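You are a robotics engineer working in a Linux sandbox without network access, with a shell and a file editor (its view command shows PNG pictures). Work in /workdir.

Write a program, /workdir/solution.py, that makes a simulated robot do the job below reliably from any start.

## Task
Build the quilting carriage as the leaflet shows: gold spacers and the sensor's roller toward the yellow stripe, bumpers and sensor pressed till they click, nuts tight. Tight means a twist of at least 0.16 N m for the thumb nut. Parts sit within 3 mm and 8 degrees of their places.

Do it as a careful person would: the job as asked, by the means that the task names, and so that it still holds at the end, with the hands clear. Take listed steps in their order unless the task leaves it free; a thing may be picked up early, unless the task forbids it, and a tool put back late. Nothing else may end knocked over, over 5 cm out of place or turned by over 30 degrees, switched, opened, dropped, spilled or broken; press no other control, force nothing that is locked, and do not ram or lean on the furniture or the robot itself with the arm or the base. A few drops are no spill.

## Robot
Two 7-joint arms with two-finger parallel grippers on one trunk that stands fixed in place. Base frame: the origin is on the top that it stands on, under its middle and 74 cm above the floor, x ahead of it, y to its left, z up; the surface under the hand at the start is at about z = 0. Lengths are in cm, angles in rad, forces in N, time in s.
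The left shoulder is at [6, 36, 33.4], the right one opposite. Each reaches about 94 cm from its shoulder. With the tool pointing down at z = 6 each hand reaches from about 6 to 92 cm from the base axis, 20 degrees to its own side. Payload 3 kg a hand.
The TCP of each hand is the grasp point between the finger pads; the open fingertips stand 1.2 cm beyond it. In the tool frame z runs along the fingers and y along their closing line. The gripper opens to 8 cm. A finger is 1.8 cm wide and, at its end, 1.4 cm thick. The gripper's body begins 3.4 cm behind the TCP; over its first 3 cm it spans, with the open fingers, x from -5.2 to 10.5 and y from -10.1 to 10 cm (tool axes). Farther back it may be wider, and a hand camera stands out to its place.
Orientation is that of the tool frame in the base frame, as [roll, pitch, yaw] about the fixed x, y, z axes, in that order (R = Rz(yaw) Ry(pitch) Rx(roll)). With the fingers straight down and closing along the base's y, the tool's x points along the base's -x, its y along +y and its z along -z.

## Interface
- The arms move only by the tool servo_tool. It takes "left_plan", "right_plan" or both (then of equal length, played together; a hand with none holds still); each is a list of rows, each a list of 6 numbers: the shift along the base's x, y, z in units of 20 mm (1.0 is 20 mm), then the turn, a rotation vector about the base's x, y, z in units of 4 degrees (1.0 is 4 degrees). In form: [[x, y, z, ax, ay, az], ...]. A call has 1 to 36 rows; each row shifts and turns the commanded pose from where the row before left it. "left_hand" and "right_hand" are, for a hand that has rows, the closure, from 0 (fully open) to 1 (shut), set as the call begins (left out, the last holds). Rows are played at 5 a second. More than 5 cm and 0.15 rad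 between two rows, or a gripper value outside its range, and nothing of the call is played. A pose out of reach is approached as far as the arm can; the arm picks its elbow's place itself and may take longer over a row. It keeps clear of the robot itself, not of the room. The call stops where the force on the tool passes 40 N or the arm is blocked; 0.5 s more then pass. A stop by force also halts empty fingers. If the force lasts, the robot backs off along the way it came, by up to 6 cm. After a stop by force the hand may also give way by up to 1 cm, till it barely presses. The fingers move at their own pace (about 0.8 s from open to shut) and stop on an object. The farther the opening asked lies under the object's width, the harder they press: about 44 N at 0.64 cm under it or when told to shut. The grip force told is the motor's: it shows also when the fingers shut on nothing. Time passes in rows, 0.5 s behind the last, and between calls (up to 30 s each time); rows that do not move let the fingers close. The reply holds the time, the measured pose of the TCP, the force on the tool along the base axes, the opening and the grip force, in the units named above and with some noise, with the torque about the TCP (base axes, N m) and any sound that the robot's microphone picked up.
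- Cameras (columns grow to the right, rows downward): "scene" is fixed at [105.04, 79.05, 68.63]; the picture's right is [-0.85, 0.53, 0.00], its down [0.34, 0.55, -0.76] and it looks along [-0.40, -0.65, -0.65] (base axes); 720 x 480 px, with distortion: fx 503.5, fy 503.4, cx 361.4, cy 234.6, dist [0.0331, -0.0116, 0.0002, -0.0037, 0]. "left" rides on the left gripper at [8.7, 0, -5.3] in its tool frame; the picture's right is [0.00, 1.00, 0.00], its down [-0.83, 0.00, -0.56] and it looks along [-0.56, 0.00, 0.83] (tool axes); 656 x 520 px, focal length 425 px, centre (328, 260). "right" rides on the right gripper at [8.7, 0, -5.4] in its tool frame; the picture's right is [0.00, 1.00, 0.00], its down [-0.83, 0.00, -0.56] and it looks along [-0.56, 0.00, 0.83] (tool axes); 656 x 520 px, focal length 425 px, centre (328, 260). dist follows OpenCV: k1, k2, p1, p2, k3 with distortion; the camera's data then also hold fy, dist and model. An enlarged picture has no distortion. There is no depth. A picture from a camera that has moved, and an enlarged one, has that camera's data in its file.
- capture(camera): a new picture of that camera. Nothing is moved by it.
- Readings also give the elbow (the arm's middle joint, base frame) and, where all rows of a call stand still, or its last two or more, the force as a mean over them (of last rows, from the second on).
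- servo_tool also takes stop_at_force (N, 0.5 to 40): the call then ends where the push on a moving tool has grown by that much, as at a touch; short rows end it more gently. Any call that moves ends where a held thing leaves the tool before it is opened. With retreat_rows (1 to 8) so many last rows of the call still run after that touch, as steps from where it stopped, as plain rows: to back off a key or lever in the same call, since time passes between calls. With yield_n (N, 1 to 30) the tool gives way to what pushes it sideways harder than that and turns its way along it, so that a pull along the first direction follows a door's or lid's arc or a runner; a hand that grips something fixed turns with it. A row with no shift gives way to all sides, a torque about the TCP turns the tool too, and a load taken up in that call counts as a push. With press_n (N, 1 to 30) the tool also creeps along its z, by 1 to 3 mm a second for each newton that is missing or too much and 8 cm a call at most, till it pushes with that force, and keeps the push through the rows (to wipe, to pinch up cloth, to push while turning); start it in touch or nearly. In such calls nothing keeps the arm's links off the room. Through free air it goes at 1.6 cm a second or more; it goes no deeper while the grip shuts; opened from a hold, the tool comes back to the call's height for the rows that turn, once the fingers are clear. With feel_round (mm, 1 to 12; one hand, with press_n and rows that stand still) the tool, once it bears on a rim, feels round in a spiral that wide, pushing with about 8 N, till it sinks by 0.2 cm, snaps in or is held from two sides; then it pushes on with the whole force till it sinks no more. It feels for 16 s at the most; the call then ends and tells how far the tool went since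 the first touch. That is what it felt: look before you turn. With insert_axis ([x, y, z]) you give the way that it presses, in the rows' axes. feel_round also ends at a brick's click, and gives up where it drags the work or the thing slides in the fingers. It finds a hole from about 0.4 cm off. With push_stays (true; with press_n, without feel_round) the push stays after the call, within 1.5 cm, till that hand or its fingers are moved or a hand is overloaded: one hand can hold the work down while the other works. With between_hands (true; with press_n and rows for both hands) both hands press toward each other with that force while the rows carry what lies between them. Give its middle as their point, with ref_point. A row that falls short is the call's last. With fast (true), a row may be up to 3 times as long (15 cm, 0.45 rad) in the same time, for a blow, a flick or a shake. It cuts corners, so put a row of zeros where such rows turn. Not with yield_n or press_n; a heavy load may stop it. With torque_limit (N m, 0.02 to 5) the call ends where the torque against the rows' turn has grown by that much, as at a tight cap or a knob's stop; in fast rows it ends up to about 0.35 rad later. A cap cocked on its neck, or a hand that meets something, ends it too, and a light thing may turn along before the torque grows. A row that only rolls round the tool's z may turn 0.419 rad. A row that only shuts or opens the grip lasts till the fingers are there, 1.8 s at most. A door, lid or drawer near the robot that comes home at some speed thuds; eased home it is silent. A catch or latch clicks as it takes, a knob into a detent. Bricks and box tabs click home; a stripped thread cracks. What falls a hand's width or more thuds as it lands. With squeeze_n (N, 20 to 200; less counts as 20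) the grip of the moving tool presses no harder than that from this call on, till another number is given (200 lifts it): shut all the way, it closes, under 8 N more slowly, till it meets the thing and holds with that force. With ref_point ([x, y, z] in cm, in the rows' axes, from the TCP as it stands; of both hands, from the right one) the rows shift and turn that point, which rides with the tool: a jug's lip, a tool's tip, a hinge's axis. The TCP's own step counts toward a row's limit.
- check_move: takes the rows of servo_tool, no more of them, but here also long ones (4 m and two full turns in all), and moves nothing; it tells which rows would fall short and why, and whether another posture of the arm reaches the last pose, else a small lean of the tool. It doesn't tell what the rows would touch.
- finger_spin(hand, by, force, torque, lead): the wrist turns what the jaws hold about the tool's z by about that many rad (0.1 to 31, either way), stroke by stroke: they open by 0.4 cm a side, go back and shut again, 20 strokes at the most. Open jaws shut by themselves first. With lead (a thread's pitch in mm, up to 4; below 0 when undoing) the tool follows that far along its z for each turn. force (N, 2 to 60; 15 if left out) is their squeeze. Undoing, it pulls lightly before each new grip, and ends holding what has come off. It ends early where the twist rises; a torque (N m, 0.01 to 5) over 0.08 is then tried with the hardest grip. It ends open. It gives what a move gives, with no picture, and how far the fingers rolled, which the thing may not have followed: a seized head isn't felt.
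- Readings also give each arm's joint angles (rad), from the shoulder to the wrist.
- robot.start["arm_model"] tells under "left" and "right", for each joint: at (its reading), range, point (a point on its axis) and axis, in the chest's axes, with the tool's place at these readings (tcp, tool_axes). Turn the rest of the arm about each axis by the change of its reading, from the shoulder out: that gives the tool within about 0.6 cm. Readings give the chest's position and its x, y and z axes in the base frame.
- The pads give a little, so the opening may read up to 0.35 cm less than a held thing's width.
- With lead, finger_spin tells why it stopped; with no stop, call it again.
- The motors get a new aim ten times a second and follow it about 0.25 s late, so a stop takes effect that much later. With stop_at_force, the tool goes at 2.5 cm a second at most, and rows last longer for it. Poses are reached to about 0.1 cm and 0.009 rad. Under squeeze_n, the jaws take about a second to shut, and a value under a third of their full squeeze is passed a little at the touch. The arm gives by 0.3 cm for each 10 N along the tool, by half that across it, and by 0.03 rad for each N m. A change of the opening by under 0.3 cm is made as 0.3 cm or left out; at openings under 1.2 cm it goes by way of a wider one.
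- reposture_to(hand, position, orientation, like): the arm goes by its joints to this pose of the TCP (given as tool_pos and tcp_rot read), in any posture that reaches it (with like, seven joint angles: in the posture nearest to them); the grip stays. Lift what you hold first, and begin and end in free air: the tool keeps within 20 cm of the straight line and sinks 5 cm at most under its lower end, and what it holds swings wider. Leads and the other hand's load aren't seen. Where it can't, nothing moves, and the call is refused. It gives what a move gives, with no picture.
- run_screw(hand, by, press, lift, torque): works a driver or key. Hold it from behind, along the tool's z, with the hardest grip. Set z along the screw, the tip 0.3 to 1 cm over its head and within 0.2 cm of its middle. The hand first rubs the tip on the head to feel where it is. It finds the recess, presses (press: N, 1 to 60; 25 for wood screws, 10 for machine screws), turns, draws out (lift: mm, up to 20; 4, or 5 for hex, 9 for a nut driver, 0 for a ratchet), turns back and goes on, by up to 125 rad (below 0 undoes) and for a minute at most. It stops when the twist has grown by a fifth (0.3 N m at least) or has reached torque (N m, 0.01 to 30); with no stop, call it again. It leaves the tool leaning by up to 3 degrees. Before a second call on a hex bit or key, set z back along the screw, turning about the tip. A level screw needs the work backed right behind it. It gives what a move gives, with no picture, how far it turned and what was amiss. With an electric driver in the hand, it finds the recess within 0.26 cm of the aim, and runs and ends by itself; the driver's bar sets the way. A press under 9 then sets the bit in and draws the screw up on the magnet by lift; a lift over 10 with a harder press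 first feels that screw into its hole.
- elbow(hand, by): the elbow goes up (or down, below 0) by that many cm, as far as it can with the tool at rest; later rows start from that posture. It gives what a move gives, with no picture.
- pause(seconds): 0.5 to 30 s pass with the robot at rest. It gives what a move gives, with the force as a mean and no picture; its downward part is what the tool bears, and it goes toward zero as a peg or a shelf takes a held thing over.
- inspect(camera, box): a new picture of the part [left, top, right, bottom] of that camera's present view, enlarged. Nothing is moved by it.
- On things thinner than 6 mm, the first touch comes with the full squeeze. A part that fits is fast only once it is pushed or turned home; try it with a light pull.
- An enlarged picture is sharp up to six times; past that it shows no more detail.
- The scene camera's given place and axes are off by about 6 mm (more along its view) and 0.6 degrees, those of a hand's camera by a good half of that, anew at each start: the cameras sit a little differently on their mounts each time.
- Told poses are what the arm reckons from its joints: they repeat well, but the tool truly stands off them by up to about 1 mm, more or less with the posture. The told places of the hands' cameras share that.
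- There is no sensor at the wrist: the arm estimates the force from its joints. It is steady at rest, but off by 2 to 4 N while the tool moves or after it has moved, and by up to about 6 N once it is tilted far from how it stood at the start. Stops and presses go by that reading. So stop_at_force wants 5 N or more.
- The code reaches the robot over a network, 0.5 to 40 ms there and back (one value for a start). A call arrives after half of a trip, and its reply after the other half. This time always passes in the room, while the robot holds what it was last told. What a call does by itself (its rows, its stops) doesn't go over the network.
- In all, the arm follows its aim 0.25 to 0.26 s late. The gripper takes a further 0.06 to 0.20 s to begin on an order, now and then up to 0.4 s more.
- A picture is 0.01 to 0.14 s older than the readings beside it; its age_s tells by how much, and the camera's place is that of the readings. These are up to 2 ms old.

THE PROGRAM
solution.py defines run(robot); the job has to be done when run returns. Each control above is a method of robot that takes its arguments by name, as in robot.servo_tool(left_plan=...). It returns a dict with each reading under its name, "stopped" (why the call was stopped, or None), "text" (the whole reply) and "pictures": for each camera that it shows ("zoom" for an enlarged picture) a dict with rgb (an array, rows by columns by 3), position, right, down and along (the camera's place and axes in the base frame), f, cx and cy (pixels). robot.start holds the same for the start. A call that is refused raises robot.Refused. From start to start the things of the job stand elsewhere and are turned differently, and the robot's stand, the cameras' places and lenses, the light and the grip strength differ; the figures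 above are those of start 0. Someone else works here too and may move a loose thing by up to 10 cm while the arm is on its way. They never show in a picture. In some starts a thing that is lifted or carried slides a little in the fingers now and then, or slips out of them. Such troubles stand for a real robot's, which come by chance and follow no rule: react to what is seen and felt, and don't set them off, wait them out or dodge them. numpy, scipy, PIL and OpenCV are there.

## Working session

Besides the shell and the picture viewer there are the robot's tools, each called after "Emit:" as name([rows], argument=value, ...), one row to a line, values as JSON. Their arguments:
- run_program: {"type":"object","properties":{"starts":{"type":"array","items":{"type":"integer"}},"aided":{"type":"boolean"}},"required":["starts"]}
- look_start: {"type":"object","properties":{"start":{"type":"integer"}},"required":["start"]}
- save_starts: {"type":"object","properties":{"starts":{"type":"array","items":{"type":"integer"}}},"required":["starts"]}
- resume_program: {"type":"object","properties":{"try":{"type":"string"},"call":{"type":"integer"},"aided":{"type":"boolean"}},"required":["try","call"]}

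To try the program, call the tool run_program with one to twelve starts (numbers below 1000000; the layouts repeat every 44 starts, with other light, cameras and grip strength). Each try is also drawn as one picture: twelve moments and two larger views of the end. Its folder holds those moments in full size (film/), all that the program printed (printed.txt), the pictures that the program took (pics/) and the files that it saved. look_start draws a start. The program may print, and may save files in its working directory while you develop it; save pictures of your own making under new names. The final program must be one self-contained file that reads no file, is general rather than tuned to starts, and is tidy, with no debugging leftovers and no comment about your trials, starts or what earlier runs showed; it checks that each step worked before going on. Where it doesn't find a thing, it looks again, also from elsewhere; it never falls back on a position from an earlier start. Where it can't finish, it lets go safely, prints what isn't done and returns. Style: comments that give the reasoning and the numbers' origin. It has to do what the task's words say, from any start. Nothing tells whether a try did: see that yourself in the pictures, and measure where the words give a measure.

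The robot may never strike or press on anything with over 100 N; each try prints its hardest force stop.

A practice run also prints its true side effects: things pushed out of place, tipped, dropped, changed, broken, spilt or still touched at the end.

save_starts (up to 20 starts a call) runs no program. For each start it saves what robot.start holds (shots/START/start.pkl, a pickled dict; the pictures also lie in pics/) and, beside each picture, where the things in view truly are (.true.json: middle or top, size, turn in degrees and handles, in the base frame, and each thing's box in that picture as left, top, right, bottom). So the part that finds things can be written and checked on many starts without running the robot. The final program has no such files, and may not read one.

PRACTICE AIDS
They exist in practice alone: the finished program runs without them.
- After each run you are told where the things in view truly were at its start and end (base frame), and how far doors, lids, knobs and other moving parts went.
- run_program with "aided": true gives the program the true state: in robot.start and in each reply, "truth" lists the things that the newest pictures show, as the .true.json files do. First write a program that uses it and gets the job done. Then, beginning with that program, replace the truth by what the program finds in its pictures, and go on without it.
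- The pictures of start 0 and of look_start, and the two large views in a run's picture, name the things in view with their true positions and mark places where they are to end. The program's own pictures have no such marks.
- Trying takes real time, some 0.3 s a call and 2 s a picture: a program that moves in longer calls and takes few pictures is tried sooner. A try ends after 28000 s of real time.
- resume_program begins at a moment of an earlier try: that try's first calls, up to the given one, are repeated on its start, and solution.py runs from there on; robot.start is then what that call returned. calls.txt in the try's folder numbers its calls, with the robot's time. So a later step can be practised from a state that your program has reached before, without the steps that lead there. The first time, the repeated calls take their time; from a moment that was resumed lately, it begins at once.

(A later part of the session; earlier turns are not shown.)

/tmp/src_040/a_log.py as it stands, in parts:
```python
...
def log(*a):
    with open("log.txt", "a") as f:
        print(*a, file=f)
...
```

```bash
cd /workdir; uptime; for s in 7 12 20 33; do tail -n 400 runs/041_start$s/log.txt | grep "^spin" | tail -1 | awk '{print $(NF-1), $NF}'; done; python - <<'E'
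import re,glob,numpy as np
for f in sorted(glob.glob('runs/041_*/log.txt')):
    grp=[];out=[]
    for l in open(f):
        if l.startswith('====='):
            if len(grp)>1: out.append(grp)
            grp=[]
        m=re.match(r'VERIFY (.*) ([\d.]+) \[(.*)\]',l)
        if m: grp.append((m[1],float(m[2]),np.array(m[3].split(),float)))
    if len(grp)>1: out.append(grp)
    print(f,' '.join(f"{g[0][0][:3]}{len(g)}:{g[-1][1]:.2f}/{np.linalg.norm(g[0][2]-g[-1][2]):.2f}" for g in out))
E
python k5.py 'runs/041_*' | head
```

```text
 20:13:21 up 19:14,  0 users,  load average: 0.02, 0.02, 0.00
1660.6 3819
1751.5 3983
1596.9 3705
1531.0 3742
runs/041_start12/log.txt gol2:0.86/0.05 gol2:0.87/0.08 rou2:0.75/0.08 rou2:0.79/0.09 whe2:0.84/0.08 whe2:0.86/0.03 whe2:0.84/0.08 whe2:0.90/0.06 was2:0.85/0.07 was2:0.91/0.04 was2:0.88/0.06 was2:0.82/0.06 thu2:0.78/0.08 thu2:0.66/0.04 thu2:0.81/0.06 thu2:0.67/0.08
runs/041_start20/log.txt gol2:0.88/0.03 gol2:0.79/0.08 rou2:0.64/0.05 rou2:0.83/0.06 whe2:0.88/0.03 whe2:0.84/0.11 whe2:0.86/0.08 whe2:0.86/0.08 was2:0.86/0.04 was2:0.87/0.07 was2:0.82/0.01 was2:0.90/0.03 thu2:0.78/0.10 thu2:0.73/0.05 thu2:0.83/0.07 thu2:0.75/0.06
runs/041_start33/log.txt gol2:0.86/0.04 gol2:0.80/0.07 rou2:0.75/0.03 rou2:0.70/0.04 whe2:0.84/0.03 whe2:0.87/0.09 whe2:0.86/0.05 whe2:0.80/0.07 was2:0.80/0.06 was2:0.91/0.06 was2:0.86/0.04 was2:0.82/0.05 thu2:0.87/0.06 thu2:0.75/0.06 thu2:0.88/0.09 thu2:0.77/0.06
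runs/041_start7/log.txt gol2:0.87/0.05 gol2:0.82/0.06 rou2:0.73/0.02 rou2:0.77/0.07 whe2:0.82/0.07 whe2:0.83/0.06 whe2:0.82/0.08 whe2:0.81/0.04 was2:0.84/0.08 was2:0.86/0.08 was2:0.84/0.07 was2:0.87/0.06 thu2:0.78/0.12 thu2:0.69/0.09 thu2:0.77/0.04 thu2:0.78/0.05
1.3 8 041_start20 246.6 left [ 1.16  1.27 -0.45  1.02 -0.38  1.31 -0.98] [ 59.59 -10.28   2.51] -119 
1.5 8 041_start20 324.6 left [ 1.13  1.26 -0.4   1.02 -0.44  1.32 -0.96] [ 59.79 -10.51   2.56] -120 
1.5 1 041_start7 637.7 right [-0.24  0.54  0.88  2.73  0.75  0.05 -2.29] [ 32.18 -10.35   1.75] -240 
1.6 8 041_start20 164.1 left [ 1.15  1.25 -0.42  1.03 -0.42  1.31 -0.97] [ 59.76 -10.3    2.5 ] -120 
2.0 1 041_start7 1106.4 left [-0.01  0.34  0.02  2.78 -0.24  0.03 -2.63] [42.07 33.75  1.66] -165 
2.3 1 041_start20 529.4 right [ 0.73  0.89  0.32  1.64 -0.4   0.68 -1.63] [41.42 21.64  1.55] -195 
2.3 1 041_start20 530.3 right [ 0.73  0.89  0.32  1.64 -0.4   0.68 -1.63] [41.42 21.64  1.56] -195 
3.1 1 041_start20 456.9 right [-1.88 -0.4   2.41  2.84 -0.04 -0.37  0.67] [ 44.02 -19.22   7.17] 0 
3.1 8 041_start20 250.5 left [ 1.2   1.18 -0.5   1.1  -0.36  1.31 -1.02] [ 59.53 -10.3    6.3 ] -120 
3.1 1 041_start7 1110.3 left [-0.12  0.19  0.14  2.82 -0.19  0.14 -2.68] [42.1  33.72  5.4 ] -165 
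```

```bash
cd /workdir && python final.py && awk 'length>120{print FILENAME": "FNR": "length}' solution.py; grep -n "log(\|show(\|time\.\|open(\|truth\|pickle" solution.py; python -m pyflakes solution.py 2>/dev/null; cat src/b_shapes.py
```

```text
unused def run
undefined set() 2404 lines
500:    """Tells the materials apart by log(R/G), log(B/G) and log(G), each taken relative to the green mat.
507:        r, g, b = np.moveaxis(np.log(rgb.astype(np.float32) + 4), -1, 0)
527:    r, g, b = np.log(rgb[::3, ::3].reshape(-1, 3).astype(np.float32) + 4).T
# ---------------------------------------------------------------- shapes of the things

class Shape:
    """The edges of a thing in its own frame, with the convex solids that can hide them."""

    def __init__(self, spacing=0.1):
        self.spacing = spacing
        self.edges = np.zeros((0, 7))    # point, tangent, weight
        self.barrels = []                # round sides, whose outline depends on the eye
        self.solids = []                 # (normals, offsets)
        self.corners = []                # of each solid
        self.hull = np.zeros((0, 3))     # all of those together

    def line(self, a, b, weight=1.0, spacing=None):
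        self.edges = np.vstack([self.edges, self._segment(a, b, weight, spacing or self.spacing)])
        return self

    @staticmethod
    def _segment(a, b, weight, spacing):
        a, b = np.array(a, float), np.array(b, float)
        n = max(2, int(np.linalg.norm(b - a) / spacing))
        points = a + (np.arange(n)[:, None] + 0.5) / n * (b - a)
        return np.hstack([points, np.tile(unit(b - a), (n, 1)), np.full((n, 1), weight)])

    def circle(self, r, z, weight=1.0, at=(0, 0)):
        t = np.linspace(0, 2 * np.pi, max(20, int(2 * np.pi * r / self.spacing)), endpoint=False)
        c, s = np.cos(t), np.sin(t)
        ring = np.stack([at[0] + r * c, at[1] + r * s, z + 0 * t, -s, c, 0 * t, weight + 0 * t], 1)
        self.edges = np.vstack([self.edges, ring])
        return self

    def polygon(self, corners, z, weight=1.0, spacing=None):
        for a, b in zip(corners, np.roll(corners, -1, 0)):
            self.line([*a, z], [*b, z], weight, spacing)
        return self

    def prism(self, corners, z0, z1):
        """A solid over an anticlockwise polygon."""
        corners = np.array(corners, float)
        side = unit(np.roll(corners, -1, 0) - corners)
        normals = np.vstack([np.stack([side[:, 1], -side[:, 0], 0 * side[:, 0]], 1), UP, -UP])
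        self.solids.append((normals, np.r_[(normals[:-2, :2] * corners).sum(1), z1, -z0]))
        self.corners.append(np.vstack([np.c_[corners, np.full(len(corners), z)] for z in (z0, z1)]))
        self.hull = np.vstack(self.corners)
        return self

    def cylinder(self, r, z0, z1, weight=1.0, at=(0, 0)):
        if weight:
            self.barrels.append((np.array(at, float), r, z0, z1, weight))
        return self.prism(regular(r, 24) + at, z0, z1)

    def hides(self, points, eye):
        """Which points lie behind a solid. Solids are shrunk by 0.1 mm, lest they hide their own edges."""
        hidden = np.zeros(len(points), bool)
        for normals, offsets in self.solids:
            room = offsets - 0.01 - points @ normals.T
            rate = (eye - points) @ normals.T
            t = room / np.where(np.abs(rate) < 1e-9, 1e-9, rate)
            enter = np.where(rate < -1e-9, t, 0).max(1)
            leave = np.where(rate >= -1e-9, t, 1).min(1)
            hidden |= leave > np.maximum(enter, 0)
        return hidden

    def outline(self, eye, every=1):
        """The edge samples seen from an eye given in the thing's frame."""
        parts = [self.edges]
        for at, r, z0, z1, weight in self.barrels:
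            to_eye = eye[:2] - at
            if np.linalg.norm(to_eye) > 1.5 * r:
                for sign in (-1, 1):
                    t = np.arctan2(to_eye[1], to_eye[0]) + sign * np.arccos(r / np.linalg.norm(to_eye))
                    xy = at + r * np.array([np.cos(t), np.sin(t)])
                    parts.append(self._segment([*xy, z0], [*xy, z1], weight, self.spacing))
        edges = np.vstack(parts)[::every]
        return edges[~self.hides(edges[:, :3], eye)]

    def lowest(self, R):
        """How far the thing reaches below its origin when it is turned by R."""
        return -(self.hull @ R[2]).min()


def regular(r, n):
    t = np.arange(n) * 2 * np.pi / n
    return r * np.stack([np.cos(t), np.sin(t)], 1)


def rectangle(x0, x1, y0, y1):
    return np.array([[x0, y0], [x1, y0], [x1, y1], [x0, y1]], float)


# All sizes were measured in enlarged pictures. The plate's frame lies on the table under its
# middle, with x toward the yellow stripe.
PLATE_HALF = (8.5, 13.0)
PLATE_TOP = 1.0
STUD_TOP = 5.1
PITCH = 0.125       # the studs are M8
NUT_START = 0.17    # a nut slips this far over a stud's chamfer before the thread takes
STUDS = np.array([[5.5, 7.5], [5.5, -7.5], [-5.5, 7.5], [-5.5, -7.5]])    # the stripe's pair first
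BUMPER_HOLES = np.array([[0.0, -11.6], [0.0, 11.6]])
SENSOR_HOLES = np.array([[0.0, -1.2], [0.0, 1.2]])
SENSOR_RESTS = 25    # on flat ground the sensor tips this far over its pegs, toward its roller
STRIPE = (7.38, 8.22, -11.8, 11.8)
LETTERING = (-7.45, -6.95, -3.9, 3.9)

# The holder board carries the washers on pegs and has spare holes that take a bumper's stem.
HOLDER_HALF, HOLDER_TOP = (11.5, 10.0), 1.2
HOLDER_HOLES = np.array([[2.8, 5.7], [8.4, 5.7]])
PEGS, PEG_TOP = np.array([[-8.4, -6.9], [-2.8, -6.9], [2.8, -6.9], [8.4, -6.9]]), 2.0
TRAY_HALF, TRAY_TOP = (11.5, 10.5), 0.8


def holes_shape(r, places=((0, 0),)):
    shape = Shape(0.05)
    for at in places:
        shape.circle(r, 0, at=at)
    return shape


def board_shape(half, top, holes=()):
    shape = Shape(0.1).polygon(rectangle(-half[0], half[0], -half[1], half[1]), top, spacing=0.6)
    for at in holes:
        shape.circle(0.475, top, at=at)
    return shape


def plate_shape(covers=()):
    """The plate's marks and edges; `covers` are (x, y, radius, top) of the parts on it."""
    shape = Shape()
    for x, y, r, top in covers:
        shape.prism(regular(r + 0.1, 10) + (x, y), 0, top)
    for at in STUDS:
        shape.circle(0.3, STUD_TOP, at=at)
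    for at in BUMPER_HOLES:
        shape.circle(0.44, PLATE_TOP, at=at)
    for at in SENSOR_HOLES:
        shape.circle(0.34, PLATE_TOP, at=at)
    hx, hy = PLATE_HALF
    for sign in (-1, 1):
        shape.line([sign * hx, 1.5 - hy, PLATE_TOP], [sign * hx, hy - 1.5, PLATE_TOP], 0.5, spacing=0.7)
        shape.line([1.5 - hx, sign * hy, PLATE_TOP], [hx - 1.5, sign * hy, PLATE_TOP], 0.5, spacing=0.5)
    return shape.polygon(rectangle(*STRIPE), PLATE_TOP, spacing=0.5)


def ring_shape(radius, face, half, side_weight):
    """A chamfered ring with a 9 mm bore. Bright steel mirrors the table, so its sides count for little."""
    shape = Shape().cylinder(radius, 0.05 - half, half - 0.05, side_weight).cylinder(face, -half, half, 0)
    for sign in (-1, 1):
        shape.circle(face, sign * half).circle(0.45, sign * half, 1.5)
        shape.circle(radius, sign * (half - 0.05), side_weight / 2)
    return shape


def wheel_shape():
    shape = Shape(0.15).cylinder(2.33, -0.8, 0.8, 0)
    for sign in (-1, 1):
        shape.circle(2.33, sign * 0.8).circle(0.85, sign * 0.8).circle(0.45, sign * 0.8, 2)
        shape.circle(2.4, sign * 0.73, 0.5).cylinder(2.4, *sorted([sign * 0.4, sign * 0.73]))
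    return shape


def stud_shape():
    """A stud's bright tip, from its top."""
    return Shape(0.05).cylinder(0.4, -0.85, -0.1).circle(0.3, 0, 2).circle(0.4, -0.1)


def stack_shape():
    """The tip hardly shows against a white wheel, whose top lies 1.3 cm under it; so that wheel's rim goes with it."""
    shape = stud_shape().circle(2.33, -1.3, 0.3).circle(2.4, -1.37, 0.15)
    return shape.cylinder(2.4, -1.7, -1.37, 0.5).cylinder(2.33, -1.7, -1.3, 0)


def hexagon_shape():
    shape = Shape().prism(regular(1.1, 6), -0.6, 0.6).prism(regular(1.155, 6), -0.55, 0.55)
    for sign in (-1, 1):
        shape.polygon(regular(1.1, 6), sign * 0.6).polygon(regular(0.45, 6), sign * 0.6)
        shape.polygon(regular(1.155, 6), sign * 0.55, 0.4)
    for corner in regular(1.155, 6):
        shape.line([*corner, -0.55], [*corner, 0.55], 0.6)
    return shape


def nut_shape():
    """A ribbed knob on a brass boss."""
    shape = Shape().cylinder(1.27, -0.55, 0.55, 0).cylinder(1.34, -0.46, 0.46).cylinder(0.8, -1.05, -0.55)
    shape.circle(1.27, 0.55).circle(0.43, 0.55, 1.5).circle(1.34, 0.46, 0.3).circle(1.34, -0.48, 0.6)
    return shape.circle(0.8, -0.56).circle(0.8, -1.03).circle(0.43, -1.05)


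def bumper_shape():
    """A chamfered head on a tapered stem."""
    shape = Shape().cylinder(1.0, -0.9, 0.7).cylinder(0.8, 0.7, 0.9, 0).cylinder(0.4, -1.37, -0.9, 1.5)
    shape.cylinder(0.27, -1.6, -1.37, 0)
    return shape.circle(1.0, -0.9).circle(1.0, 0.7, 0.7).circle(0.8, 0.9, 0.7).circle(0.27, -1.6)


def sensor_shape():
    """A box on two pegs, with the roller on an arm along x. The box's edges are rounded by about 1 mm."""
    box = rectangle(-1.47, 1.47, -2.17, 2.17)
    shape = Shape(0.15).prism(box, -0.83, 0.82).polygon(box, 0.82).polygon(box, -0.83)
    for corner in box:
        shape.line([*corner, -0.83], [*corner, 0.82], 0.6)
    for at in SENSOR_HOLES:
        shape.cylinder(0.3, -1.55, -0.85, at=at)
    roller = (2.6, 0)
    shape.prism(rectangle(1.5, 3.1, -0.55, 0.55), -0.1, 0.95).cylinder(1.1, 0.95, 1.65, at=roller)
    return shape.circle(1.09, 0.96, at=roller).circle(1.09, 1.65, at=roller).circle(0.3, 1.85, 2, at=roller)


class Kind:
    """A kind of part. Its frame lies in the middle of what the fingers take, with z up once it is fitted."""

    def __init__(self, name, count, shape, width, colour, tilts, period=0, two_sided=False, shoulder=None):
        self.name, self.count, self.shape, self.colour = name, count, shape, colour
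        self.width = width              # between the fingers
        self.tilts = tilts              # the attitudes that it is looked for in
        self.period = period            # the turn about its axis after which it looks the same; 0 if it is round
        self.two_sided = two_sided      # either face may be up
        self.below = shape.lowest(np.eye(3))
        self.shoulder = shoulder or self.below    # the face that it is seated on lies this far under the origin
        self.above = shape.hull[:, 2].max()
        self.radius = np.linalg.norm(shape.hull[:, :2], axis=1).max()

    def attitudes(self):
        """(tilt, rotation) for every way that the part may lie, in steps of 10 or 15 degrees."""
        for tilt in self.tilts:
            azimuths, rolls = range(0, 360, 15), (0,)
            if tilt % 180 == 0:
                azimuths = range(0, max(self.period, 1), 10)
            elif self.period == 60:             # leaning, a hexagon can be rolled any way
                rolls = (0, 15, 30, 45)
            elif self.period and tilt == 90:    # the sensor can lie on either of its ends
                rolls = (0, 90, 270)
            for azimuth, roll in itertools.product(azimuths, rolls):
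                yield tilt, turn_z(azimuth) @ spin([0, np.radians(tilt), 0]) @ turn_z(roll)


STUD, STACK = stud_shape(), stack_shape()
HOLDER = board_shape(HOLDER_HALF, HOLDER_TOP, HOLDER_HOLES)
TRAY = board_shape(TRAY_HALF, TRAY_TOP)
SENSOR = Kind("sensor", 1, sensor_shape(), 4.4, "azure", (0, 15, -15, 27, -27, 50, -50, -90, 90, -165), 360,
              shoulder=0.85)
BUMPER = Kind("bumper", 2, bumper_shape(), 2.0, "crimson", (0, 20, 44, 62, 76, 90, 105, 120, 180), shoulder=0.9)
GOLD = Kind("gold spacer", 2, hexagon_shape(), 2.0, "gold", (0, 20, 35, 50, 90), 60, two_sided=True)
ROUND = Kind("round spacer", 2, ring_shape(1.0, 0.95, 0.6, 0.5), 2.0, "steel", (0, 20, 35, 50, 90), two_sided=True)
WHEEL = Kind("wheel", 4, wheel_shape(), 4.8, "white", (0, 12, 22, 35, 52, 70, 90), two_sided=True)
WASHER = Kind("washer", 4, ring_shape(1.1, 1.05, 0.15, 0.3), 2.2, "steel", (0, 15, 30, 55, 90), two_sided=True)
NUT = Kind("thumb nut", 4, nut_shape(), 2.7, "purple", (0, 22, 42, 57, 72, 90, 110, 155, 180))
KINDS = (SENSOR, BUMPER, GOLD, ROUND, WHEEL, WASHER, NUT)
```

```bash
cd /workdir && cp solution.py /tmp/final_v2.py && rm -rf /tmp/src_v2 && cp -r src /tmp/src_v2 && md5sum solution.py
```

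```text
98feaed6b1e24e169544514057f80033  solution.py
```

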